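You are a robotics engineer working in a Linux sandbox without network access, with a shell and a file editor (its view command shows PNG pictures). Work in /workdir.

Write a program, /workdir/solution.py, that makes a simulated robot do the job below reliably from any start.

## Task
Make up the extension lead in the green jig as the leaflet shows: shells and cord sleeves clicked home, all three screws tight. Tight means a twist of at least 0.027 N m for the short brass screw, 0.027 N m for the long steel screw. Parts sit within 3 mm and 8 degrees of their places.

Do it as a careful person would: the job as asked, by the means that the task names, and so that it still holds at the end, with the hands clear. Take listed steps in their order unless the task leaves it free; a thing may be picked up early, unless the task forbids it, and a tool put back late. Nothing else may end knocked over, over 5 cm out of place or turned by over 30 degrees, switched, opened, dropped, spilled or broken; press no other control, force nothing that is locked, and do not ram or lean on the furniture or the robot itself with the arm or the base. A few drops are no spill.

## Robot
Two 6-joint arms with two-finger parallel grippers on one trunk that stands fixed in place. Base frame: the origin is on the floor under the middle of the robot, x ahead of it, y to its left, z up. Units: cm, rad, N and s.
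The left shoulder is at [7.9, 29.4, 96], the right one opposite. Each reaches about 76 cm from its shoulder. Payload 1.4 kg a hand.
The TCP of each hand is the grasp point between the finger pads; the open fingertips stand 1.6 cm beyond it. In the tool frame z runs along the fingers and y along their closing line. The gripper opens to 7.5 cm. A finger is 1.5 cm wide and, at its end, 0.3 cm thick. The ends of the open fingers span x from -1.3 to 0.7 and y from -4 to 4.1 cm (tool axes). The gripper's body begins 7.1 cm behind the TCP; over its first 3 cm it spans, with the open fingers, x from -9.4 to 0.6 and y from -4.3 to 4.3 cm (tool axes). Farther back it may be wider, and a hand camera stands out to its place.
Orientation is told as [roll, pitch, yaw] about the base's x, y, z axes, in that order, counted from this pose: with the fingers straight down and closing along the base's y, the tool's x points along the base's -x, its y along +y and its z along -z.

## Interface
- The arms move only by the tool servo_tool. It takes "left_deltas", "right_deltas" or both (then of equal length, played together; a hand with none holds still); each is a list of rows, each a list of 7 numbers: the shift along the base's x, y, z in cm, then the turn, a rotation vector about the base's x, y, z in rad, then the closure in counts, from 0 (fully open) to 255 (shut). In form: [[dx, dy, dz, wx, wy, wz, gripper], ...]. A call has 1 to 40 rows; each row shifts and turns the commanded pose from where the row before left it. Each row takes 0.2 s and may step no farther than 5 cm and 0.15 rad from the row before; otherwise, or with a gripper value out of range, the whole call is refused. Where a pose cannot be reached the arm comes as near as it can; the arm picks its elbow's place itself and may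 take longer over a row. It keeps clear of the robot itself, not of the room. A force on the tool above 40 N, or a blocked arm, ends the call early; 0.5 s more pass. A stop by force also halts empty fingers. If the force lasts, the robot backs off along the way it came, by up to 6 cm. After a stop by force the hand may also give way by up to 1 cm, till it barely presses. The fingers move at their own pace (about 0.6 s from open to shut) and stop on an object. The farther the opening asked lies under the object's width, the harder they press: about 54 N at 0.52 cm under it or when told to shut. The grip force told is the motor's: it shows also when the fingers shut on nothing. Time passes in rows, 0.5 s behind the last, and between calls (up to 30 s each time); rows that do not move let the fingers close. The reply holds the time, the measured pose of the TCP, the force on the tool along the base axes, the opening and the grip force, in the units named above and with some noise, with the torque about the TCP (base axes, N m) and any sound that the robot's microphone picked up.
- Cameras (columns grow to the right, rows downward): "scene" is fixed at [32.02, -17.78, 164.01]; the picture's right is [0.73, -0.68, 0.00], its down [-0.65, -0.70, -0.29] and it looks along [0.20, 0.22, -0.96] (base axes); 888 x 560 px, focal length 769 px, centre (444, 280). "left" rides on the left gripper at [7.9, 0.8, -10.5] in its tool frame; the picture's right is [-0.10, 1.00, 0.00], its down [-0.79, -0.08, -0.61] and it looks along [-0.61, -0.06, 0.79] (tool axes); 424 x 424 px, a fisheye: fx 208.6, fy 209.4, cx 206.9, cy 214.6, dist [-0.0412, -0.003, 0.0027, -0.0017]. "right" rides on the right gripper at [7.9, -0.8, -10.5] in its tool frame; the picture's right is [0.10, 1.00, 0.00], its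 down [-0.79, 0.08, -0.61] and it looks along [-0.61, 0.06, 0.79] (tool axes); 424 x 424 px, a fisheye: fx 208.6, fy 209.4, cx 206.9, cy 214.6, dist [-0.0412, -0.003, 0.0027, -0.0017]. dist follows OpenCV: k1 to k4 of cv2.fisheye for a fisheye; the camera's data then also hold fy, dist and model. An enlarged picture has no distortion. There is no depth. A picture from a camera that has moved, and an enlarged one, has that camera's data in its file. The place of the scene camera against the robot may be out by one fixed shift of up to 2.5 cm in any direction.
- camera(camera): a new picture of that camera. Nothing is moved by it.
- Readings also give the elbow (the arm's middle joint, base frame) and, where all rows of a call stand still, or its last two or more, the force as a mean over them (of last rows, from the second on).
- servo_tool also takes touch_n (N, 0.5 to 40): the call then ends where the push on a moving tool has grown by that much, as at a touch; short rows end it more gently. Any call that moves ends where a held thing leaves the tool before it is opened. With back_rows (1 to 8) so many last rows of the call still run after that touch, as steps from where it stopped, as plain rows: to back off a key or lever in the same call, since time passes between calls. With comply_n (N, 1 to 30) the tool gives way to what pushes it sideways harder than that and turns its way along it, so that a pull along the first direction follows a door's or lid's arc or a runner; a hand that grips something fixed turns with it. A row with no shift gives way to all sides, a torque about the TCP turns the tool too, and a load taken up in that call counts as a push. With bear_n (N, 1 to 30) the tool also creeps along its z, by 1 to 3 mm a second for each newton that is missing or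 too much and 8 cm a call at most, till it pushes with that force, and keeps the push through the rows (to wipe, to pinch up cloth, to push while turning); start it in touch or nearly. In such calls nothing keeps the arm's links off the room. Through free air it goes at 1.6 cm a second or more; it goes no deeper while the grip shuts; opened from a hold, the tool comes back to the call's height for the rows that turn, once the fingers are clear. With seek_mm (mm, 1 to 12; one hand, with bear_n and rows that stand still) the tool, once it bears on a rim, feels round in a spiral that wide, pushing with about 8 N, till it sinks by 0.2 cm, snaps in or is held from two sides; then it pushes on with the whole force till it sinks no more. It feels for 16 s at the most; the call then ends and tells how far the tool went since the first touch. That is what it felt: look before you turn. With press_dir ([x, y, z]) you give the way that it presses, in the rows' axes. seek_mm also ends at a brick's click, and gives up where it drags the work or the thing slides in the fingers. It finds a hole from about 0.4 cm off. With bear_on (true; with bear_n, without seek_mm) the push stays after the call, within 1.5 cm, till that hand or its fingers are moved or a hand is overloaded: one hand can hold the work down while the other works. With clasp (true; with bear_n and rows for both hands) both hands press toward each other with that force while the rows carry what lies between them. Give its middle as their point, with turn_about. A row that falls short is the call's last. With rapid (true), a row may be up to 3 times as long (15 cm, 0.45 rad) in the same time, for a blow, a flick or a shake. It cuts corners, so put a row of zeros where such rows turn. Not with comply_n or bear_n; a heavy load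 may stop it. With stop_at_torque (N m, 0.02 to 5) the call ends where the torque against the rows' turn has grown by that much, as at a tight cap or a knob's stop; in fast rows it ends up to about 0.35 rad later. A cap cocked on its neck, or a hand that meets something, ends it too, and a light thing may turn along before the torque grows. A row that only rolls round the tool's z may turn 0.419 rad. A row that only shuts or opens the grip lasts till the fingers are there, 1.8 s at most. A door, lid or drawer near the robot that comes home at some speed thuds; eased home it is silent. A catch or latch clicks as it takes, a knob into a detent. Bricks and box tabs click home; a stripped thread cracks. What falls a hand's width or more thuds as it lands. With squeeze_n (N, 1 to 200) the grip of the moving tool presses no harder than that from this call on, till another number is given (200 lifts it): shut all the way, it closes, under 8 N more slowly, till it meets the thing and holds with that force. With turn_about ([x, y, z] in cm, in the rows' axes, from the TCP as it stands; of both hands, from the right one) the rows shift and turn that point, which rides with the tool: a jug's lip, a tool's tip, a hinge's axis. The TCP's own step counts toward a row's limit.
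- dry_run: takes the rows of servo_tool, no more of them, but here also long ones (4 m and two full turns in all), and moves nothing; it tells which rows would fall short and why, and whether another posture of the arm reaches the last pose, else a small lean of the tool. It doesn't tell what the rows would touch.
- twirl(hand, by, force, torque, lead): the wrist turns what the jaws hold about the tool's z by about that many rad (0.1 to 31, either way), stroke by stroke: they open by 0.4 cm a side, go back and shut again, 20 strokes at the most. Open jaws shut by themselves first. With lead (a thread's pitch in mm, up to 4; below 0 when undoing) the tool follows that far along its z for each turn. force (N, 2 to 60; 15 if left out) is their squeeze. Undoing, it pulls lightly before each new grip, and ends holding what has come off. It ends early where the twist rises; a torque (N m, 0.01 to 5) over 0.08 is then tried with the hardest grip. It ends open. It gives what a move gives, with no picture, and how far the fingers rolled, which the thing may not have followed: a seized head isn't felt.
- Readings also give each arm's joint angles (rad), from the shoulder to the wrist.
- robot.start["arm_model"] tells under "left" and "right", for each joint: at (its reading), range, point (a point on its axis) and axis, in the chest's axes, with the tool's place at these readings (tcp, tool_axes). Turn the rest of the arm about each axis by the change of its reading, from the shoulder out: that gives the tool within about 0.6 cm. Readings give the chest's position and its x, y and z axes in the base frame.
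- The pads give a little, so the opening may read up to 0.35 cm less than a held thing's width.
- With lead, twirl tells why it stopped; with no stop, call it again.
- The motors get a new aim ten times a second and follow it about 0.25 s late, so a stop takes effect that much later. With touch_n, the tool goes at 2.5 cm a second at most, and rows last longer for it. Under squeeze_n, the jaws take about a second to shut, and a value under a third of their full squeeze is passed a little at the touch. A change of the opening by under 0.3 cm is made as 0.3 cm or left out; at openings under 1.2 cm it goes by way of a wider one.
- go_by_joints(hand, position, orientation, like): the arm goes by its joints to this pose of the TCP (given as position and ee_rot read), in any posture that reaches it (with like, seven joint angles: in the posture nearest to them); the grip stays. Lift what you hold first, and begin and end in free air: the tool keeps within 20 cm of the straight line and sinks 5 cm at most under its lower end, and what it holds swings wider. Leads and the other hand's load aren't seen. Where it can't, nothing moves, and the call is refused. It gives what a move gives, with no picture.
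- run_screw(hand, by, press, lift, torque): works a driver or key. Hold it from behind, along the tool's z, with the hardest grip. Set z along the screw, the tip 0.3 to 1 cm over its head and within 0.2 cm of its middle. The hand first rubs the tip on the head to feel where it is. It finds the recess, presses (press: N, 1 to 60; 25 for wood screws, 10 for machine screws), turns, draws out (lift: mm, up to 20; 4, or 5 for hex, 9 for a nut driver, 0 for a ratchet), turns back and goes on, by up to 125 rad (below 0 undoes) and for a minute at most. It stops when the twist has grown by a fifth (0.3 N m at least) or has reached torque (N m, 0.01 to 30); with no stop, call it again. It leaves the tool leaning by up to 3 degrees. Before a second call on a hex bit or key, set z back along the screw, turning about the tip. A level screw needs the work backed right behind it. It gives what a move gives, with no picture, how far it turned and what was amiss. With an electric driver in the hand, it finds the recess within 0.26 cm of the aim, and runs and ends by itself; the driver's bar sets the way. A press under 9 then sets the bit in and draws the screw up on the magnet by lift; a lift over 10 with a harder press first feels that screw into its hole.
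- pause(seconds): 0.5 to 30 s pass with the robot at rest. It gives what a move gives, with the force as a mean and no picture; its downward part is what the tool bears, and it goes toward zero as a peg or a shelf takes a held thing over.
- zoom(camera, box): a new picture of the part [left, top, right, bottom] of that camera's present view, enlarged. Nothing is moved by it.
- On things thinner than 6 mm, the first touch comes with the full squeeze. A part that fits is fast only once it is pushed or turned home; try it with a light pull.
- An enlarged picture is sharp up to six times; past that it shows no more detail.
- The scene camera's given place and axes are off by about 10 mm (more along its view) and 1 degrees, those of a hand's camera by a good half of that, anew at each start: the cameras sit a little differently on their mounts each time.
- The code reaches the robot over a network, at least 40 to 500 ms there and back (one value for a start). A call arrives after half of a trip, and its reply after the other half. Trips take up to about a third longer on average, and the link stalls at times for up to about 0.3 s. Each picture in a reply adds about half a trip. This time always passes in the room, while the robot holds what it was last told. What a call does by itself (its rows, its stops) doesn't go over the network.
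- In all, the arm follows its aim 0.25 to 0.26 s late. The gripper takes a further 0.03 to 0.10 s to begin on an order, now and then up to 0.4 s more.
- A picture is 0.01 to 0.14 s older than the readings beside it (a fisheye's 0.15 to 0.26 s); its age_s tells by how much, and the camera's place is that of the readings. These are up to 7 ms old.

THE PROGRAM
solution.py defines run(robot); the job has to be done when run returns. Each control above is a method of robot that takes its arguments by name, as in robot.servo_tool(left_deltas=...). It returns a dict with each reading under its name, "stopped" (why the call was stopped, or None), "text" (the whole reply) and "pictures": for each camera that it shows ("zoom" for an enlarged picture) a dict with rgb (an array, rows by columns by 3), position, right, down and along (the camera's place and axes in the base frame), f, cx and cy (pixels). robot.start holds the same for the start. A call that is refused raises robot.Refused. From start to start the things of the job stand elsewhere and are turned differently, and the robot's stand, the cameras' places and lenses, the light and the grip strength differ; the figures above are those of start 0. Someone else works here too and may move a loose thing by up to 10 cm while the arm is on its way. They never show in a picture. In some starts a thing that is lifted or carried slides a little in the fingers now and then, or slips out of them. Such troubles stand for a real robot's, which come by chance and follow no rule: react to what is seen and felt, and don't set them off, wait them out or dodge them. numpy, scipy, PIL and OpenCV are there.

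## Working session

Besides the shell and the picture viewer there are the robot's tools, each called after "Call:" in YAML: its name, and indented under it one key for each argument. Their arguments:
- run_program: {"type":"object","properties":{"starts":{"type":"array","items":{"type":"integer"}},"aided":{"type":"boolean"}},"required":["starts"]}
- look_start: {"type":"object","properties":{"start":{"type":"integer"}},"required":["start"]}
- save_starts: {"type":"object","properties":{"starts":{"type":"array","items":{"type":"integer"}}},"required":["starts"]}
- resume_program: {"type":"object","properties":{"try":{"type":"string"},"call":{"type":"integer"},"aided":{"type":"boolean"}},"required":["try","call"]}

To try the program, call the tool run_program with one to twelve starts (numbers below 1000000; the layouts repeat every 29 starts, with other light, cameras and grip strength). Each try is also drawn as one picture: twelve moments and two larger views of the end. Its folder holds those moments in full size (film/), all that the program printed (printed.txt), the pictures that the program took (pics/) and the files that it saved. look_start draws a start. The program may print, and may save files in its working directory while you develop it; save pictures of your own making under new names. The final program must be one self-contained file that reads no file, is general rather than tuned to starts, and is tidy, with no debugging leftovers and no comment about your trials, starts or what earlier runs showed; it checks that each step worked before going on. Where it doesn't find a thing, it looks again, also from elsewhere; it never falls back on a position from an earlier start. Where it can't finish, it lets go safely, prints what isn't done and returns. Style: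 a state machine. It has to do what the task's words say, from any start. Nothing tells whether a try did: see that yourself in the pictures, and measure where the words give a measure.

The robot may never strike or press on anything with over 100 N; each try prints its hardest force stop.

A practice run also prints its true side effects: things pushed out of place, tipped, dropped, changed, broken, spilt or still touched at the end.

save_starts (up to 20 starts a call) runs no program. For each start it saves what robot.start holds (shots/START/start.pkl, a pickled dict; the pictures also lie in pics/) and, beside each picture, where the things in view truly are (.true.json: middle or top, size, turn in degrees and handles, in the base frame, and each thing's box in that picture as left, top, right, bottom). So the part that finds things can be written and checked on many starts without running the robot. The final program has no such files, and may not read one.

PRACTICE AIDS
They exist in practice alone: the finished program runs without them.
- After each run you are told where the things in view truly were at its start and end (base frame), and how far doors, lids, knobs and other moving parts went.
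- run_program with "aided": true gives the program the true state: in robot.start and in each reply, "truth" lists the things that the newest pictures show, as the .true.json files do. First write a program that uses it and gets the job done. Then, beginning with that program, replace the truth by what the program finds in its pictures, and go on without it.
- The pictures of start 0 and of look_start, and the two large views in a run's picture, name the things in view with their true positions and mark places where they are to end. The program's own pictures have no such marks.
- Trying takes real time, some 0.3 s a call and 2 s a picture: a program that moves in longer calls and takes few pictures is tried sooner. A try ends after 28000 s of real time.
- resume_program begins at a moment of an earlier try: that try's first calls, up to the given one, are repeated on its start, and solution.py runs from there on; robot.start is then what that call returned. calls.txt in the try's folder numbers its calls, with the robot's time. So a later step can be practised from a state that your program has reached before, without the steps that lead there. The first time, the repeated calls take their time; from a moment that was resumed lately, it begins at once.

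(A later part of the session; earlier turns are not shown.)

```bash
cd /workdir && cat src/job.py
```

```text
from driving import *

# ---------------------------------------------------------------- the job, as a state machine

Step = namedtuple("Step", "kind onto seats mouth drops spots", defaults=[()])
POLES = (POLE_Y, -POLE_Y)
BLOCK, PLUG, BLOCK_LID, PLUG_LID = "cream lower shell", "white lower shell", "cream upper shell", "white upper shell"
Spot = namedtuple("Spot", "place turns pitches opening", defaults=[range(0, 360, 30), WIDE[:5], 0.0])

# A sleeve's neck lies in a notch that is too narrow for both fingers: one finger presses it, or the corner of both from inside.
NECK_SPOTS = [*[Spot((x, 0, 0.14), (0, 180), WIDE[:3], 3.2) for x in (-0.75, -0.6)],
              Spot((-1.15, 0, 0.12), (0, 180), WIDE[3:5]), Spot((-0.6, 0, 0.14))]

# A part begins to enter at the mouth's height above its seat, is let go within the drops above it,
# and is pressed at the spots till it clicks.
LEAFLET = [
    Step(BLOCK, "jig", [(0, BLOCK_Y, JIG_TOP)], 1.4, (0.1, 0.7), [Spot((x, 0, z)) for x, z in ((-0.3, 0.2), (0.9, 0.89), (-0.6, 0.2))]),
    Step(PLUG, "jig", [(PLUG_X, PLUG_Y, JIG_TOP)], 1.2, (0.1, 0.6), [Spot((x, 0, z)) for x, z in ((PLUG_SCREW, 0.68), (0.5, 0.15))]),
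    *[Step("prong", PLUG, [(-2.25, y, 0.55) for y in POLES], 0.5, (0, 0.2))] * 2,
    *[Step("rail", BLOCK, [(RAIL_X, y, 0.75) for y in POLES], 0.7, (0, 0.3))] * 2,
    Step("black sleeve", BLOCK, [(5.02, 0, 0.86)], 0.5, (0.1, 0.3), NECK_SPOTS),
    Step("white sleeve", PLUG, [(2.07, 0, 0.66)], 0.5, (0.1, 0.3), NECK_SPOTS),
    Step(BLOCK_LID, BLOCK, [(0, 0, BLOCK_SEAM)], 0.6, (0, 0.4), [Spot((x, 0, 1.13)) for x in (-0.3, 0.3, 1.9, -1.9)]),
    Step(PLUG_LID, PLUG, [(0, 0, PLUG_SEAM)], 0.5, (0, 0.3), [Spot((x, 0, 0.66)) for x in (0.15, -0.2, 0.8, -1.1)]),
    *[Step("steel screw", BLOCK_LID, [(x, 0, 1.37) for x in BLOCK_SCREWS], 1.56, (0.44, 0.64))] * 2,
    Step("brass screw", PLUG_LID, [(PLUG_SCREW, 0, 0.9)], 1.2, (0.3, 0.6)),
]
SCATTERED = ((BLOCK_LID, 1), ("rail", 2), ("prong", 2), ("brass screw", 1), ("steel screw", 2))
LESSONS = (("right", [(0, 0, 0), (12, 0, 0), (-12, -3, 0), (0, 0, 0)]), ("left", [(-14, -3, 0), (-26, -3, 0), (-4, -3, 0), (-20, -4, 0)]))
SCATTER, TROUBLES_PER_STEP = np.array([-24.0, -2.0, 0.0]), 10

State = Enum("State", "REGISTER LEARN SURVEY NEXT FIND FREE PICK ROUTE PASS LAY SEAT CHECK PRESS DRAG FETCH TIGHTEN STOW RESTORE RECOVER FINISH END")


class Job(Driving):
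    def __init__(self, robot):
        super().__init__(robot)
        self.todo, self.seated, self.tight = list(LEAFLET), [], []
        self.part = self.grip = self.route = self.how = self.seat = self.trouble = self.failed = None
        self.unregistered, self.unlearnt, self.unsurveyed, self.overview = list(SIDES), list(LESSONS), list(SCATTERED), []
        self.troubles, self.heard, self.jammed, self.stowed, self.state = 0, 0, False, True, State.REGISTER

    def run(self):
        while self.state is not State.END:
            self.note("state", self.state.name)
            try:
                self.state = getattr(self, "on_" + self.state.name.lower())()
            except Exception as trouble:
                self.note("trouble", trouble)
                self.trouble, self.failed, self.troubles = trouble, self.state, self.troubles + 1
                given_up = State.END if self.failed is State.FINISH else State.FINISH
                self.state = given_up if self.troubles > TROUBLES_PER_STEP or self.failed is State.FINISH else State.RECOVER

    @property
    def holder(self):
        return next((arm for arm in self.arms.values() if arm.held is not None), None)

    @property
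    def wanted(self):
        return self.todo[0].kind if self.todo else "screwdriver"

    @property
    def slack_screws(self):
        return [part for part in self.seated if part.kind.endswith("screw") and part not in self.tight]

    def loose(self, kind):
        return [part for part in self.parts if part.kind == kind and part not in self.seated]

    def goal(self):
        step = self.todo[0]
        onto = next(body for body in [self.jig] + self.seated if body.kind == step.onto)
        taken = [part.T[:3, 3] for part in self.seated if part.parent is onto]
        free = [seat for seat in step.seats if all(np.linalg.norm(place - seat) > 0.7 for place in taken)]
        return Goal(onto, [shift(*seat) @ S for seat in free for S in likenesses(step.kind)], step.mouth, step.drops)

    def onward(self):
        """The state that takes up the work from where it stands."""
        for pending, state in ((self.unregistered, State.REGISTER), (self.unlearnt, State.LEARN), (self.unsurveyed, State.SURVEY)):
            if pending:
                return state
        if self.part is None and (self.todo or self.slack_screws) and self.drag_needed() is not None:
            return State.DRAG
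        if self.todo:
            return State.PICK if self.holder is None else State.ROUTE
        if self.slack_screws:
            return State.FETCH
        if not self.stowed:
            return State.FETCH if self.holder is None else State.STOW
        return State.RESTORE if np.linalg.norm(self.dragged) > 1.5 else State.FINISH

    def sits(self, part, seat):
        """Whether a part of the present step lies in a seat, or as far in it as it goes before it is pressed."""
        step, P = self.todo[0], self.goal().onto.world @ seat
        off = twist(inv(P) @ part.world)
        if part.kind.endswith("screw"):
            return np.linalg.norm(apply(inv(P) @ part.world, (0, 0, -0.5))[:2]) < 0.2 and off[2] < 0.2 and part.world[2, 2] > 0.985
        if step.spots:
            return np.hypot(*off[:2]) < 0.25 and off[2] < 0.55 and np.linalg.norm(off[3:]) < (0.4 if "sleeve" in step.kind else 0.15)
        return np.hypot(*off[:2]) < 0.2 and part.proud(P) < 0.23 and np.linalg.norm(off[3:]) < 0.2

    def step_done(self):
        if self.part.kind.endswith("screw"):
            self.part.T = self.seat
        self.seated.append(self.part)
        self.todo.pop(0)
        return State.NEXT

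    # ---- states

    def on_register(self):
        arm = self.arms[self.unregistered[0]]
        self.other(arm).follow([PARKED])
        self.register(arm)
        self.unregistered.pop(0)
        if not self.unregistered:
            self.parts = [Part(kind, T).doubt((0.05, 0.05, 0.03, 0.01, 0.01, 0.01)) for kind, T in HOMES.items()]
        return State.NEXT

    def on_learn(self):
        side, points = self.unlearnt[0]
        self.learn_arm(self.arms[side], points)
        if len(self.unlearnt) == 1:
            for arm in self.arms.values():
                self.calibrate_fingers(arm)
        self.unlearnt.pop(0)
        return State.NEXT

    def on_survey(self):
        kind, count = self.unsurveyed[0]
        self.overview = self.overview or self.scan([tile for tile in TILES if -45 < tile[0] < 0 and tile[1] < 7])
        self.locate(kind, self.overview, count - len(self.loose(kind)))
        self.unsurveyed.pop(0)
        return State.NEXT

    def on_next(self):
        self.part, self.troubles, self.heard, self.berth = self.holder and self.holder.held, 0, self.clicks, BERTH
        return self.onward()

    def on_find(self):
        """Look for a part of the present step, in widening rings round where it was last seen."""
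        distances = np.linalg.norm((TILES - self.last_seen.get(self.wanted, SCATTER))[:, :2], axis=1)
        for near, far in ((-1, 7), (7, 15), (15, 28), (28, np.inf)):
            if self.locate(self.wanted, self.scan([tile for tile, d in zip(TILES, distances) if near < d <= far])):
                return self.onward()
        raise Stuck("no %s is to be seen" % self.wanted)

    def on_pick(self):
        goal, parts = self.goal(), self.loose(self.todo[0].kind)
        for part, seat in product(parts, goal.seats):
            if self.sits(part, seat) and not self.jammed:
                self.part, self.seat = part, seat
                part.attach(goal.onto)
                return State.CHECK
        if not parts:
            return State.FIND
        for part in parts:
            part.face_up()
        routes = [Route(self, part, goal) for part in [part for part in parts if gap([(part.world, part.solid)], [goal.onto], 1.0) < 1.0] or parts]
        _, hold, self.route = min(((*route.first_hold(), route) for route in routes), key=lambda option: option[0])
        self.part = self.route.part
        if hold is None:
            return State.FREE
        self.grip = hold.grip
        self.pick(self.part, hold)
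        return State.ROUTE

    def on_free(self):
        """Carry or push a part that cannot be taken on from where it lies to a better place."""
        self.troubles, self.route, self.grip = self.troubles + 1, None, None
        if self.troubles > TROUBLES_PER_STEP:
            raise Stuck("the fingers cannot get at the %s" % self.part.kind)
        hold = self.any_hold(self.part, self.troubles)
        if hold is not None:
            self.pick(self.part, hold)
            self.set_down(hold.arm)
            self.revisit(self.part)
            return State.PICK
        shove = self.best_shove(self.part, [part for part in self.parts if part not in self.seated and part.kind in GRIPS])
        if shove is None:
            raise Stuck("the fingers cannot get at the %s" % self.part.kind)
        self.shove(*shove)
        self.seek(shove.body)
        return State.PICK

    def on_route(self):
        arm = self.holder
        if self.part.kind.endswith(("screw", "prong")):
            self.inspect(arm)
        self.route = self.route or Route(self, self.part, self.goal())
        name, self.how = self.route.next_step(arm)
        return State[name]

    def on_pass(self):
        self.grip = self.how.grip
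        self.hand_over(self.holder, self.how)
        return State.ROUTE

    def on_lay(self):
        hold, place = self.how
        self.put(hold, self.board, place, 0.6)
        return State.PICK

    def on_seat(self):
        hold, self.seat = self.how
        self.put(hold, self.route.goal.onto, self.seat, self.todo[0].mouth)
        self.route, self.how, self.jammed = None, None, False
        return State.CHECK

    def on_check(self):
        self.note("check", self.part.kind, twist(inv(self.seat) @ self.part.T), self.part.proud(self.goal().onto.world @ self.seat))
        if not self.sits(self.part, self.seat):
            raise Stuck("the %s does not sit in its place" % self.part.kind)
        return State.PRESS if self.todo[0].spots else self.step_done()

    def on_press(self):
        for spot in self.todo[0].spots:
            if self.clicks > self.heard or self.press(self.part, self.seat, spot):
                return self.step_done()
            self.note("pressed", spot.place, twist(inv(self.seat) @ self.part.T))
        self.jammed = True
        raise Stuck("the %s does not click" % self.part.kind)

    def on_drag(self):
        self.drag_jig(self.drag_needed())
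        return self.onward()

    def on_fetch(self):
        if self.holder is None:
            self.part = next(iter(self.loose("screwdriver")), None)
            if self.part is None:
                return State.FIND
            self.stowed = False
            self.fetch_driver(self.part)
        if not self.slack_screws:
            return State.STOW
        if self.holder.side == "left":
            self.pass_driver(self.holder)
        return State.TIGHTEN

    def on_tighten(self):
        screw = self.slack_screws[0]
        self.tighten(screw)
        self.tight.append(screw)
        return State.NEXT

    def on_stow(self):
        if self.holder.side == "right":
            self.pass_driver(self.holder)
        self.stow_driver()
        if np.linalg.norm(self.part.middle - apply(HOMES["screwdriver"], self.part.solid.middle)) > 1.5:
            raise Stuck("the screwdriver does not stand in its holder")
        self.stowed = True
        return State.NEXT

    def on_restore(self):
        self.drag_jig(-self.dragged)
        return self.onward()

    def on_recover(self):
        """Get the hands clear, see what has become of the part in work, and go on from there."""
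        arm, self.route = self.holder, None
        dropped = arm is not None and arm.emptied
        if dropped:
            self.part.attach(None)
            arm.held = None
        if self.unregistered:
            return State.REGISTER
        for each in self.arms.values():
            self.withdraw(each)
        if isinstance(self.trouble, Crowded):
            self.berth = min(self.berth + 1, BERTH + 2)
        elif self.todo and self.grip is not None:
            shun(self.wanted, self.grip)
        if self.holder is not None and self.todo and (self.failed in (State.ROUTE, State.FREE, State.RECOVER) or self.troubles % 3 == 0):
            self.set_down(self.holder)
        if isinstance(self.trouble, Askew):
            self.pass_driver(self.holder)
        elif self.holder is not None:
            self.park(self.other(self.holder))
            self.inspect(self.holder)
            if self.todo:
                self.holder.meant_grip = self.holder.present_grip()
        elif self.part in self.parts and dropped:
            self.seek(self.part)
        elif self.part in self.parts:
            at_seat = self.failed in (State.SEAT, State.CHECK, State.PRESS)
            self.revisit(self.part, *[self.goal().onto.world @ self.seat] if at_seat else [])
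        return self.onward()

    def on_finish(self):
        """Let go of what is held, take the hands away, and tell what is not done."""
        for arm in self.arms.values():
            with suppress(Exception):
                if arm.held is not None and not arm.emptied:
                    self.stow_driver() if arm.side == "left" and not self.todo else self.set_down(arm)
        for arm in self.arms.values():
            arm.held = None
            with suppress(Exception):
                self.withdraw(arm)
                self.park(arm)
        undone = ["%s not fitted" % step.kind for step in self.todo] + ["%s not tight" % screw.kind for screw in self.slack_screws]
        undone += ["screwdriver not put back"] * (not self.stowed) + ["jig not put back"] * int(np.linalg.norm(self.dragged) > 1.5)
        print("Not done (%s): %s." % (self.trouble, ", ".join(undone)) if undone else "The extension lead is made up.")
        return State.END


def run(robot):
    Job(robot).run()
```

```bash
cd /workdir && cat src/driving.py && cat src/handling.py
```

```text
from detect import *

# ---------------------------------------------------------------- the screwdriver

SWING, PITCH, THREAD_TURNS, MOST_STROKES = 1.95, 0.05, 6, 40
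BLADE_PRESS, SLIDE_PRESS, SLIDE_PUSH, FIRM_TWIST, JIG_DRAG = 4.0, 2.5, 3.5, 0.16, 5.0
EASY_ELBOW, EASY_LEAN, MOST_LEAN, MOST_DRAG = 0.8, 0.08, 0.125, 4.5
SCREW_PLACES = np.array([(x, BLOCK_Y, 3.7) for x in BLOCK_SCREWS] + [(PLUG_X + PLUG_SCREW, PLUG_Y, 3.0)])
BLADE_GUESSES = np.radians([0, 0, 10, -10, -10, 10, 0, 0, 22, -22, -22, 22, 60, 60, -60, -60, 40, -40, -40, 40, 90, 90])


def slot_angle(shots, head, screens):
    """The direction on the board along which the pictures of a screw's head are most even."""
    x, y = np.mgrid[-0.2:0.2:27j, -0.2:0.2:27j].reshape(2, -1)
    disc = np.c_[x, y, 0 * x][np.hypot(x, y) < 0.2]
    angles, scores = np.radians(np.arange(0, 180, 2)), np.zeros(90)
    for shot in shots:
        points = disc[shot.shows(head + disc, screens)]
        if len(points) > len(disc) / 3:
            grey, plane = shot.sample(shot.project(head + points)[None])[0].mean(1), points + UP
            grey = grey - plane @ np.linalg.lstsq(plane, grey, rcond=None)[0]
            for k, angle in enumerate(angles):
                lanes = np.round((points @ (-np.sin(angle), np.cos(angle), 0) + 0.21) / 0.03).astype(int)
                scores[k] += (np.bincount(lanes, grey) ** 2 / (np.bincount(lanes) + 2)).sum() / (grey @ grey + 4 * len(grey))
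    return angles[np.argmax(sum(np.roll(scores, k) * (3 - abs(k)) for k in range(-2, 3)))]


class Driving(Detecting):
    def driver_hold(self, P, grips):
        """The left hand's Hold on the screwdriver standing at P, by the best of these grips; or None."""
        arm, things = self.arms["left"], [b for b in self.obstacles() if b.solid is not SOLIDS["screwdriver"]]

        def judge(item):
            cost, grip = item
            room = min(gap(arm.solids(T, 4.0), things, 1) for T in (P @ grip.T, backed(P @ grip.T, HOVER)))
            return room > 0.2 and (cost + 1 - room, Hold(arm, grip, P @ grip.T, 0.1, 4.0, cost))

        costs = [grip.cost + strain(arm, P @ grip.T, raised(P @ grip.T, 6), backed(P @ grip.T, HOVER)) for grip in grips]
        return cheapest([(cost, (cost, grip)) for cost, grip in zip(costs, grips)], judge)[1]

    def fetch_driver(self, driver):
        """Take the screwdriver with the left hand, by two flats of its six-sided handle if it can be."""
        hold = self.driver_hold(driver.world, [Grip(S @ FETCHING_GRIP.T, FETCHING_GRIP.width, 2.0 * (k % 6 > 0)) for k, S in enumerate(spins(36))])
        if hold is None:
            raise Stuck("the fingers cannot get at the screwdriver")
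        self.pick(driver, hold, 25, 6.0)

    def pass_driver(self, giver):
        """Pass the screwdriver between the fetching hand and the working hand."""
        give, take = (FETCHING_GRIP, WORKING_GRIP) if giver.side == "left" else (WORKING_GRIP, FETCHING_GRIP)
        for turn in (0, 0.2, -0.2):
            grip = Grip(giver.meant_grip.T @ inv(give.T) @ pose(rz(np.pi + turn)) @ take.T, take.width)
            meeting = self.meeting(giver.held, giver, giver.present_grip(), grip, 0.2)
            if meeting is not None:
                return self.hand_over(giver, meeting, 200 if take is WORKING_GRIP else 25)
        raise Stuck("the screwdriver cannot be passed as it is held")

    def stow_driver(self):
        """Stand the screwdriver, which the left hand holds, in its holder, turned as it was if it can be."""
        home, held = HOMES["screwdriver"], self.arms["left"].meant_grip
        hold = self.driver_hold(home, [Grip(S @ held.T, held.width, 3 * np.linalg.norm(twist(S))) for S in spins(36)])
        if hold is None:
            raise Stuck("the screwdriver's holder is out of reach")
        self.put(hold, self.board, hold.T @ inv(held.T), DRIVER_STAND[2] + 0.25, 12)

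    def toward_shoulder(self, point):
        return unit((apply(self.arms["right"].base, (6, -30, 0)) - point) * (1, 1, 0))

    def drag_jig(self, way):
        """Take the jig by two of its pins and slide it that way over the board."""
        def judge(pair):
            hold = self.hold(pair[0], self.jig, self.jig.world, pair[1], (0, 0.1, 0.2))
            return hold and (pair[1].cost + hold.cost + strain(pair[0], shift(*way) @ hold.T), hold)

        pairs = product(self.arms.values(), GRIPS["jig"])
        hold = cheapest([(grip.cost + reach(arm, self.jig.world, grip), (arm, grip)) for arm, grip in pairs], judge)[1]
        if hold is None:
            raise Stuck("the fingers cannot get at the jig")
        arm, (eyes, _) = hold.arm, self.grasp(self.jig, hold, 200)
        start, led = arm.T, arm.give(JIG_DRAG * unit(way), (0, 0, TIP_Z))
        try:
            arm.lead(led, 5)
            for share in np.linspace(0, 1, int(np.linalg.norm(way)) + 2)[1:]:
                arm.settle(shift(*share * way) @ start, within=(0.25, 0.25, 0.5), angle=0.05, tries=2)
            arm.lead(-led, 5)
        finally:
            moved = (arm.T - start)[:3, 3] * (1, 1, 0)
            self.jig.T, self.dragged = shift(*moved) @ self.jig.T, self.dragged + moved
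            self.jog_jig(0.3)
            arm.grip(hold.opening + 0.6)
        arm.rise(HOVER + 1)
        self.sight(eyes, self.jig, search=True)
        if np.linalg.norm(moved - way) > 1.5:
            raise Stuck("the jig does not slide")

    def drag_needed(self):
        """The shift of the jig that brings the screws' places within easy reach of the working arm; None if they are in reach."""
        points = apply(self.jig.world, SCREW_PLACES)
        if np.linalg.norm(self.dragged) > 1.5 or all(self.lean_for(point) <= MOST_LEAN for point in points):
            return None
        ways = np.outer(np.arange(2.0, MOST_DRAG + 0.1, 0.25), self.toward_shoulder(self.jig.middle))
        return next((way for way in ways if all(self.lean_for(point + way) <= EASY_LEAN for point in points)), ways[-1])

    def over_screw(self, point, lean):
        """The working hand's posture with the blade at the point, leaning toward the shoulder; or None."""
        arm = self.arms["right"]
        T = pose(rot(lean * np.cross(UP, self.toward_shoulder(point))), point) @ WORKING_GRIP.T
        q = arm.joints_for(T)
        return None if q is None else np.r_[q[:5], SWING]

    def lean_for(self, point):
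        """The least lean at which the working arm is easy over the point; infinite if there is none."""
        for lean in np.arange(0, 0.3, 0.01):
            q = self.over_screw(point + UP, lean)
            if q is not None and q[2] > EASY_ELBOW:
                return lean
        return np.inf

    def blade_over(self, point, axis):
        """The working hand's pose with the blade at the point and the roll axis in that direction."""
        arm = self.arms["right"]
        return pose(rot(np.cross(arm.T[:3, 2], axis)), point) @ pose(None, -arm.held.world[:3, 3]) @ arm.T

    def hover_blade(self, eyes, screw, axis, roll):
        """Hold the blade over the screw at that roll and see it anew, for it creeps in the grip; tells the slot's angle."""
        arm, head = self.arms["right"], screw.world[:3, 3]
        arm.roll(roll - arm.q[5], stop_at_torque=0.1)
        arm.settle(self.blade_over(head + 0.6 * UP, axis), arm.held.T[:3, 3], within=(0.15, 0.15, 0.2), angle=0.025)
        for spread, search in ((0.008, False), (0.025, True)):
            arm.held.doubt((0.01, 0.005, 0.02, 0.001, spread, 0), arm.T @ shift(-TCP_OFFSET, 0, -7))
            fit = self.sight(eyes, arm.held, 4, [screw.parent], head + 2 * UP, search)
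            if fit.share(arm.held) > 0.5:
                break
        if np.hypot(*arm.held.T[:2, 3] + (TCP_OFFSET, 0)) > 1.0:
            raise Askew("the screwdriver sits askew in the grip")
        return slot_angle([view[0] for view in fit.views], screw.world[:3, 3], [arm.held] + arm.fingers)

    def land_blade(self, point, axis, press):
        """Set the blade on a point and bear on it; tells by how much the joints are led on."""
        arm = self.arms["right"]
        tip = arm.held.T[:3, 3]
        arm.settle(self.blade_over(point + 0.25 * UP, axis), tip, within=(0.06, 0.06, 0.15), angle=0.025, tries=5)
        arm.lower(self.blade_over(point - 0.08 * UP, axis), tip, 0.05, 0.2)
        led = arm.give(-press * UP, tip)
        arm.lead(led, 4, 1)
        return led

    def slide_in(self, point, axis, way):
        """Set the blade beside the slot and slide it across, so that it drops in; tells by how much the joints are led on."""
        arm = self.arms["right"]
        led = self.land_blade(point - 0.14 * way, axis, SLIDE_PRESS)
        push, more = (arm.give(force, arm.held.T[:3, 3]) for force in (SLIDE_PUSH * way, -2 * UP))
        arm.lead(push, 12)
        arm.lead(more - push, 5)
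        return led + more

    def stands_firm(self):
        """Turn on in short steps; tells whether the screw withstands a firm twist of the blade."""
        arm = self.arms["right"]
        felt = 0
        for _ in range(12):
            arm.roll(-0.013, rest=3)
            self.note("twist", arm.q[5], arm.torque[2])
            felt = felt + 1 if arm.torque[2] > FIRM_TWIST else 0
            if felt == 2:
                break
        arm.roll(0.035)
        return felt == 2

    def turn_screw(self, screw, led, angle, pace):
        """Turn the blade that bears on the screw, and lift it off; tells whether the screw stood firm."""
        arm, firm = self.arms["right"], False
        before = arm.q[5]
        stopped = angle > 0 and arm.roll(-min(angle, before + SWING), pace, stop_at_torque=0.1)
        turns = screw.turns + (before - arm.q[5]) / (2 * np.pi)
        screw.T, screw.turns = raised(screw.T, PITCH * (min(screw.turns, THREAD_TURNS) - min(turns, THREAD_TURNS))), turns
        self.note("stroke", turns, arm.q[5], arm.held.world[:3, 3] - screw.world[:3, 3], arm.held.T[:2, 3] + (TCP_OFFSET, 0), arm.width)
        if stopped:
            arm.lead(led, 4, 1)
            firm = self.stands_firm()
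        arm.lead(-led, 3, 0)
        arm.rise(0.8, arm.held.T[:3, 3])
        self.jog_jig(0.05)
        return firm

    def tighten(self, screw):
        """Run the screw down by the blade's friction, stroke by stroke; where it stays, find the slot and twist it tight."""
        arm, point = self.arms["right"], screw.world[:3, 3]
        q = self.over_screw(point + 1.2 * UP, min(self.lean_for(point), MOST_LEAN + 0.03))
        if slack(q) < 0:
            raise Stuck("the %s is out of reach" % screw.kind)
        self.go(arm, arm.pose_at(q))
        sweep = [arm.pose_at(np.r_[q[:5], roll]) for roll in np.linspace(-SWING, SWING, 9)]
        eyes, axis = [self.other(arm)] * self.post_spotter(arm, point, sweep[-1], sweep=sweep) + [arm], sweep[-1][:3, 2]
        self.sight(eyes[::-1], arm.held, 8, [screw.parent], point + 4 * UP, search=True)
        last, tries, roll = None, 0, SWING
        for _ in range(MOST_STROKES):
            slot = self.hover_blade(eyes, screw, axis, roll)
            stays, last = last is not None and abs(wrap(slot - last, np.pi)) < 0.35, slot
            self.note("slot", np.degrees(slot), stays)
            if stays and screw.turns > THREAD_TURNS - 1:
                blade = np.arctan2(*arm.held.world[1::-1, 0]) + BLADE_GUESSES[tries % len(BLADE_GUESSES)]
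                roll, tries = 0.2 + wrap(arm.q[5] + slot - blade - 0.2, np.pi), tries + 1
                if abs(roll - arm.q[5]) > 0.5:
                    self.hover_blade(eyes, screw, axis, roll)
                else:
                    arm.roll(roll - arm.q[5])
                led = self.slide_in(screw.world[:3, 3], axis, rz(slot) @ (0, (-1) ** tries, 0))
                firm = self.turn_screw(screw, led, 0.7, 0.04)
            else:
                led, roll = self.land_blade(screw.world[:3, 3], axis, BLADE_PRESS), SWING
                centred = np.linalg.norm((arm.held.world - screw.world)[:2, 3]) < 0.25
                firm = self.turn_screw(screw, led, 2 * SWING * centred, 0.07 if stays or screw.turns > THREAD_TURNS - 1.5 else 0.14)
            if firm and screw.turns > THREAD_TURNS - 1.5:
                return
        raise Stuck("the %s does not come tight" % screw.kind)
from search import *

# ---------------------------------------------------------------- taking parts up and putting them down

HOVER, SQUEEZE, PUSHES = 2.2, 15, (6, 11, 15, 18, 21, 24, 27, 30)
PICK_DROPS = (0, 0.04, 0.08)


class Hold:
    """An arm with a grip on a part: the hand's pose, how far it stays too high, the opening to come and go with, the cost."""

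    def __init__(self, arm, grip, T, drop, opening, cost):
        self.arm, self.grip, self.T, self.drop, self.opening, self.cost = arm, grip, T, drop, opening, cost


def fits(width, grip):
    """Whether fingers that have shut to that width can have the part between them."""
    return max(grip.width - 0.4, 0.35 * grip.width) < width < grip.width + 0.2 or grip.rough and width > 0.09


def sideways(T):
    return T[2, 2] > -0.39


def way_out(T):
    """Upward, but along the faces of the fingers; backward for a hand that comes from the side."""
    return -T[:3, 2] if sideways(T) else unit(UP - T[2, 1] * T[:3, 1])


def backed(T, distance):
    return shift(*distance * way_out(T)) @ T


def strain(arm, *poses):
    """A cost for coming near the arm's limits at these poses; infinite beyond them."""
    cost = 0.0
    for T in poses:
        q = arm.joints_for(T)
        if slack(q) < 0.04 or q[2] < 0.42:
            return np.inf
        cost = max(cost, 0.4 / np.sin(min(q[2] - FORE_BEND, 1.5)) - 0.4 + 3 * max(0, 0.12 - slack(q)))
    return cost


class Handling(Finder):
    def hold(self, arm, part, P, grip, drops=(0,)):
        """The Hold for this grip on the part if it were at P (or so little above it), or None."""
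        if grip.T[:3, 2] @ P[2, :3] > -0.4 or strain(arm, P @ grip.T, raised(P @ grip.T, HOVER)) == np.inf:
            return None
        things = self.obstacles(part)
        for drop in drops:
            T = raised(P @ grip.T, drop)
            if gap(arm.solids(T, grip.width), things, 0.1) < 0.05:
                continue
            beside = things + [Body(raised(P, drop), part.solid)]
            rooms = []
            for margin in (0.55, 0.35, 0.22):
                room = 0.25
                for height in (0.2, 0.9, 1.8):
                    room = room > 0.04 and gap(arm.solids(backed(T, height), grip.width + 2 * margin), beside, room)
                if room > 0.04 and gap(arm.solids(T, grip.width + 2 * margin)[:2], beside, 0.1) > 0.02:
                    rooms.append((4 * max(0, 0.2 - room) + 0.55 - margin, margin))
                    if room >= 0.2:
                        break
            if rooms:
                cost, margin = min(rooms)
                return Hold(arm, grip, T, drop, grip.width + 2 * margin, cost + strain(arm, T, raised(T, HOVER)) + 1.5 * (drop - drops[0]))
        return None

    def unsettle(self, part):
        """Allow for a part having been knocked, or having slid between the fingers."""
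        holder = next((arm for arm in self.arms.values() if arm.held is part), None)
        if holder is None:
            part.doubt((0.4, 0.4, 0.12, 0.03, 0.03, 0.15), pose(None, part.middle))
        else:
            part.doubt((0.3, 0.02, 0.3, 0.02, 0.2, 0.02), holder.T @ shift(0, 0, 1))
        if part.kind == "prong":
            part.doubt((0, 0, 0, 0.2, 0.05, 0), part.world @ shift(0, 0, 0.15))

    def outbid(self, part, shots):
        """Search widely round a part; if another pose suits the pictures clearly better, leave it there, in doubt."""
        T, cov, views = part.T, part.cov, [(shot, [part], self.screens) for _, shot in shots]
        self.unsettle(part)
        bids = [(Fit(views, [part]).solve((1.6, 1.0)).evidence() + 4, T)]
        for order in (views, views[::-1])[:len(views)]:
            part.T = T
            fit = Fit(order, [part]).search(4)
            bids.append((fit.evidence() - 0.4 * fit.u @ fit.u, part.T))
        part.T = max(bids, key=lambda bid: bid[0])[1]
        if part.T is T:
            part.cov = cov
        return part.T is not T

    def sight(self, arms, part, radius=None, also=(), point=None, search=False):
        """Look from one or both hands at a part that should be about where it is known to be, and place it better."""
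        point, radius = part.middle if point is None else point, radius or part.solid.radius + 1.5
        shots, before = [(arm, arm.picture(point, radius)) for arm in arms], (part.T, part.cov)
        held = any(arm.held is part for arm in self.arms.values())
        for attempt, search in enumerate((search, True)):
            fit = self.fit(shots, [part, *also], search)
            if attempt == 0 and fit.lengths(self.jig)[1] > 250 and fit.share(self.jig) < 0.28:
                fit.undo()
                self.find_jig(arms[-1])
                fit = self.fit(shots, [part, *also], search)
            if len(shots) > 1 and fit.share(None, shots[1][1]) < 0.35:
                fit.undo()
                shots = shots[:1]
                fit = self.fit(shots, [part, *also], search)
            if part.solid.brass and self.outbid(part, shots):
                fit.start[0] = part.T
                fit = Fit(fit.views, fit.free, fit.start).adopt().solve((2.5, 1.6, 1.0))
                self.note("outbid", shots[0][0], fit)
            if fit.share() > 0.33 and fit.evidence(part) > (-1.5 if held else 8 if part.kind in ("prong", "rail") else 4):
                self.accept(fit)
                return fit
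            fit.undo()
            self.unsettle(part)
        part.T, part.cov = before
        raise Lost("the %s is not where it was" % part.kind)

    def eyes(self, arm, part, P, T):
        """The hands that watch the part at P while this hand is at T."""
        points = apply(P, part.solid.outline[::len(part.solid.outline) // 40])
        return [arm] + [self.other(arm)] * self.post_spotter(arm, apply(P, part.solid.middle), T, points)

    def grasp(self, part, hold, squeeze):
        """Shut the fingers on a part; tells the hands that watch it, and by what motion the hand missed its grip."""
        arm, grip = hold.arm, hold.grip
        arm.grip(hold.opening)
        self.go(arm, backed(part.world @ grip.T, HOVER))
        eyes = self.eyes(arm, part, part.world, part.world @ grip.T)
        arm.settle(backed(part.world @ grip.T, HOVER - 0.4), within=(0.25, 0.25, 0.3), angle=0.03)
        part.doubt((0.06, 0.06, 0.02, 0.01, 0.01, 0.02), pose(None, part.middle))
        self.sight(eyes, part)
        arm.settle(backed(part.world @ grip.T, 0.8), within=(0.1, 0.1, 0.15), angle=0.02)
        self.sight(eyes, part)
        T = raised(part.world @ grip.T, hold.drop)
        touches = gap(arm.solids(raised(T, -0.12), hold.opening), self.obstacles(part), 0.1) < 0.02
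        if sideways(T):
            arm.settle(T, within=0.07, angle=0.025)
        else:
            arm.lower(raised(T, -0.15 * touches))
        off = twist(inv(part.world @ grip.T) @ arm.T)
        arm.grip(0, squeeze)
        self.note("shut", off, arm.width, grip.width, arm.grip_force)
        if not fits(arm.width, grip):
            arm.grip(hold.opening)
            arm.rise(HOVER, way=way_out(arm.T))
            raise Lost("the fingers missed the %s" % part.kind)
        return eyes, off

    def pick(self, part, hold, squeeze=SQUEEZE, lift=3.0):
        arm, grip = hold.arm, hold.grip
        eyes, off = self.grasp(part, hold, squeeze)
        arm.take_over(part, grip, off, (0.07, 0.03, 0.07, 0.03, 0.03, 0.015))
        arm.rise(lift)
        if grip.width > 0.8:
            self.sight(eyes, part)

    def let_go(self, arm, opening, onto=None):
        part, arm.held = arm.held, None
        part.attach(onto)
        arm.grip(opening)
        arm.rise(HOVER, way=way_out(arm.T))
        part.doubt((0.1, 0.1, 0.15, 0.04, 0.04, 0.04), pose(None, part.middle), anew=True)

    def put(self, hold, onto, seat, mouth, tries=4):
        """Lower the held part onto its seat on another body; it begins to enter at the mouth's height above it."""
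        arm = hold.arm
        part, drop = arm.held, hold.drop
        fiddly = part.kind in ("prong", "rail") and onto is not self.board

        def aim(height):
            return raised(onto.world @ seat, height) @ inv(part.T)

        def point():
            return apply(part.T, np.r_[part.solid.middle[:2], part.solid.low[2]])

        self.go(arm, aim(mouth + 1.2))
        eyes = self.eyes(arm, part, raised(onto.world @ seat, mouth), aim(mouth))
        arm.settle(aim(mouth + 0.7), point(), within=(0.25, 0.25, 0.25), angle=0.03)
        self.sight(eyes, part, also=[onto])
        for _ in range(tries):
            if slack(arm.joints_for(aim(drop))) < 0 or gap(arm.solids(aim(drop + 0.3)), self.obstacles(), 0.1) < 0:
                raise Stuck("the %s has shifted between the fingers" % part.kind)
            arm.settle(aim(mouth + 0.2), point(), within=(0.06, 0.06, 0.1))
            self.sight(eyes, part, also=[onto])
            arm.settle(aim(mouth + 0.1), point(), within=(0.05, 0.05, 0.15))
            arm.set_on(aim(drop + (0 if fiddly else 0.1)), point())
            self.note("put", arm.miss(aim(drop), point()), arm.force)
            part.doubt((0.02, 0.01, 0.02, 0.01, 0.1 if fiddly else 0.04, 0.01), arm.T @ shift(0, 0, 1.4))
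            if fiddly:
                self.sight(eyes, part, also=[onto])
                self.note("proud", part.proud(onto.world @ seat), twist(inv(onto.world @ seat) @ part.world))
            if part.proud(onto.world @ seat) < (mouth - 0.12 if fiddly else drop + 0.75):
                break
            arm.rise(0.6, point())
            self.jog_jig()
        else:
            raise Stuck("the %s does not go in" % part.kind)
        self.let_go(arm, hold.opening, onto)
        self.jog_jig()
        part.T = seat
        self.sight(eyes, part, also=[onto])
        self.note("seat", part.kind, twist(inv(seat) @ part.T))

    def withdraw(self, arm):
        """Draw a hand back from the other hand, or up from whatever it is near."""
        other = self.other(arm)
        solids = arm.solids(arm.T, loaded=True)
        if arm.held is None and gap(solids, other.bodies + [other.held] * (other.held is not None), 1.5) < 1.5:
            arm.glide(shift(*-4.0 * arm.T[:3, 2]), step=0.4)
        elif gap(solids, self.obstacles(), 1.5) < 1.5:
            arm.rise(HOVER, way=way_out(arm.T) if arm.held is None else UP)
        self.make_room(arm)

    def fingertip(self, spot, turns, fits_at, pitches=WIDE[:5], opening=0.0):
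        """The cost, and the arm, its pose and its fingertip's point, for touching a spot with both fingers shut, or with one."""
        def judge(item):
            cost, arm, T, point = item
            room = fits_at(arm, T)
            return room > 0.03 and (cost + 4 * (0.2 - room), (arm, T, point))

        options = []
        for arm, yaw, pitch, side in product(self.arms.values(), turns, pitches, (1, -1) if opening else (0,)):
            R, point = rz(yaw) @ DOWN @ ry(pitch), pad_point(pitch, 0.03) + (0, side * (opening / 2 + 0.15), 0)
            T = pose(R, spot - R @ point)
            cost = strain(arm, T, raised(T, HOVER)) + 3 * (pitch - 0.1) ** 2
            if cost < np.inf:
                q = arm.joints_for(T)
                yielding = np.abs(jacobian(arm.side, q, apply(forward(arm.side, q), point))[2] / STIFFNESS).max()
                cost += 0.1 * np.abs(q - arm.q).sum() + max(0, 0.35 - slack(q)) + 5 * max(0, yielding - 0.6)
                options.append((cost, (cost, arm, T, point)))
        return cheapest(options, judge)

    def come_over(self, arm, T, point, part, under=None, opening=0.0):
        """Bring the fingers just over their pose T by a part, looking at it and at what is under it; tells T as it is then known."""
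        anchor = under or part
        beside = apply(inv(anchor.world), apply(T, point))
        arm.grip(opening, SQUEEZE)
        self.go(arm, raised(T, 1.6))
        for height, within in ((1.2, 0.25), (0.6, 0.07)):
            arm.settle(raised(T, height), point, within=(within, within, 0.3), angle=0.03)
            self.sight([arm], part, also=[under] if under else [])
            T = shift(*apply(anchor.world, beside) - apply(T, point)) @ T
        return T

    def press(self, part, seat, spot):
        """Press on a spot of a part that lies on its seat, harder and harder; tells whether it has clicked home and stayed."""
        things, P = self.obstacles(), part.parent.world @ seat
        turns = np.arctan2(P[1, 0], P[0, 0]) + np.radians(spot.turns)
        best = self.fingertip(np.r_[apply(P, spot.place)[:2], apply(part.world, spot.place)[2]], turns,
                              lambda arm, T: gap(arm.solids(raised(T, 0.25), spot.opening), things, 0.2), spot.pitches, spot.opening)[1]
        if best is None:
            return False
        (arm, T, point), before, led = best, part.T, np.zeros(6)
        T, heard = self.come_over(arm, T, point, part, part.parent, spot.opening), arm.clicks
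        if np.linalg.norm((part.T - before)[:2, 3]) > 0.25:
            raise Lost("the %s has been moved" % part.kind)
        arm.lower(raised(T, -0.1), point, 0.1)
        for force in PUSHES:
            step, snapped = arm.give(-force * UP, point) - led, arm.clicks > heard
            stopped = arm.lead(step, 4, 2)
            led = 0 * led if stopped else led + step
            self.note("press", force, arm.force, apply(arm.T, point))
            if stopped or snapped:
                break
        arm.lead(-led, 6)
        self.jog_jig()
        arm.rise(HOVER)
        if arm.clicks > heard:
            part.T = seat
            part.doubt((0.04, 0.04, 0.02, 0.008, 0.008, 0.01), anew=True)
            return True
        part.doubt((0.05, 0.05, 0.2, 0.04, 0.04, 0.02), pose(None, part.middle), anew=True)
        self.sight([arm], part, also=[part.parent])
        return False
```

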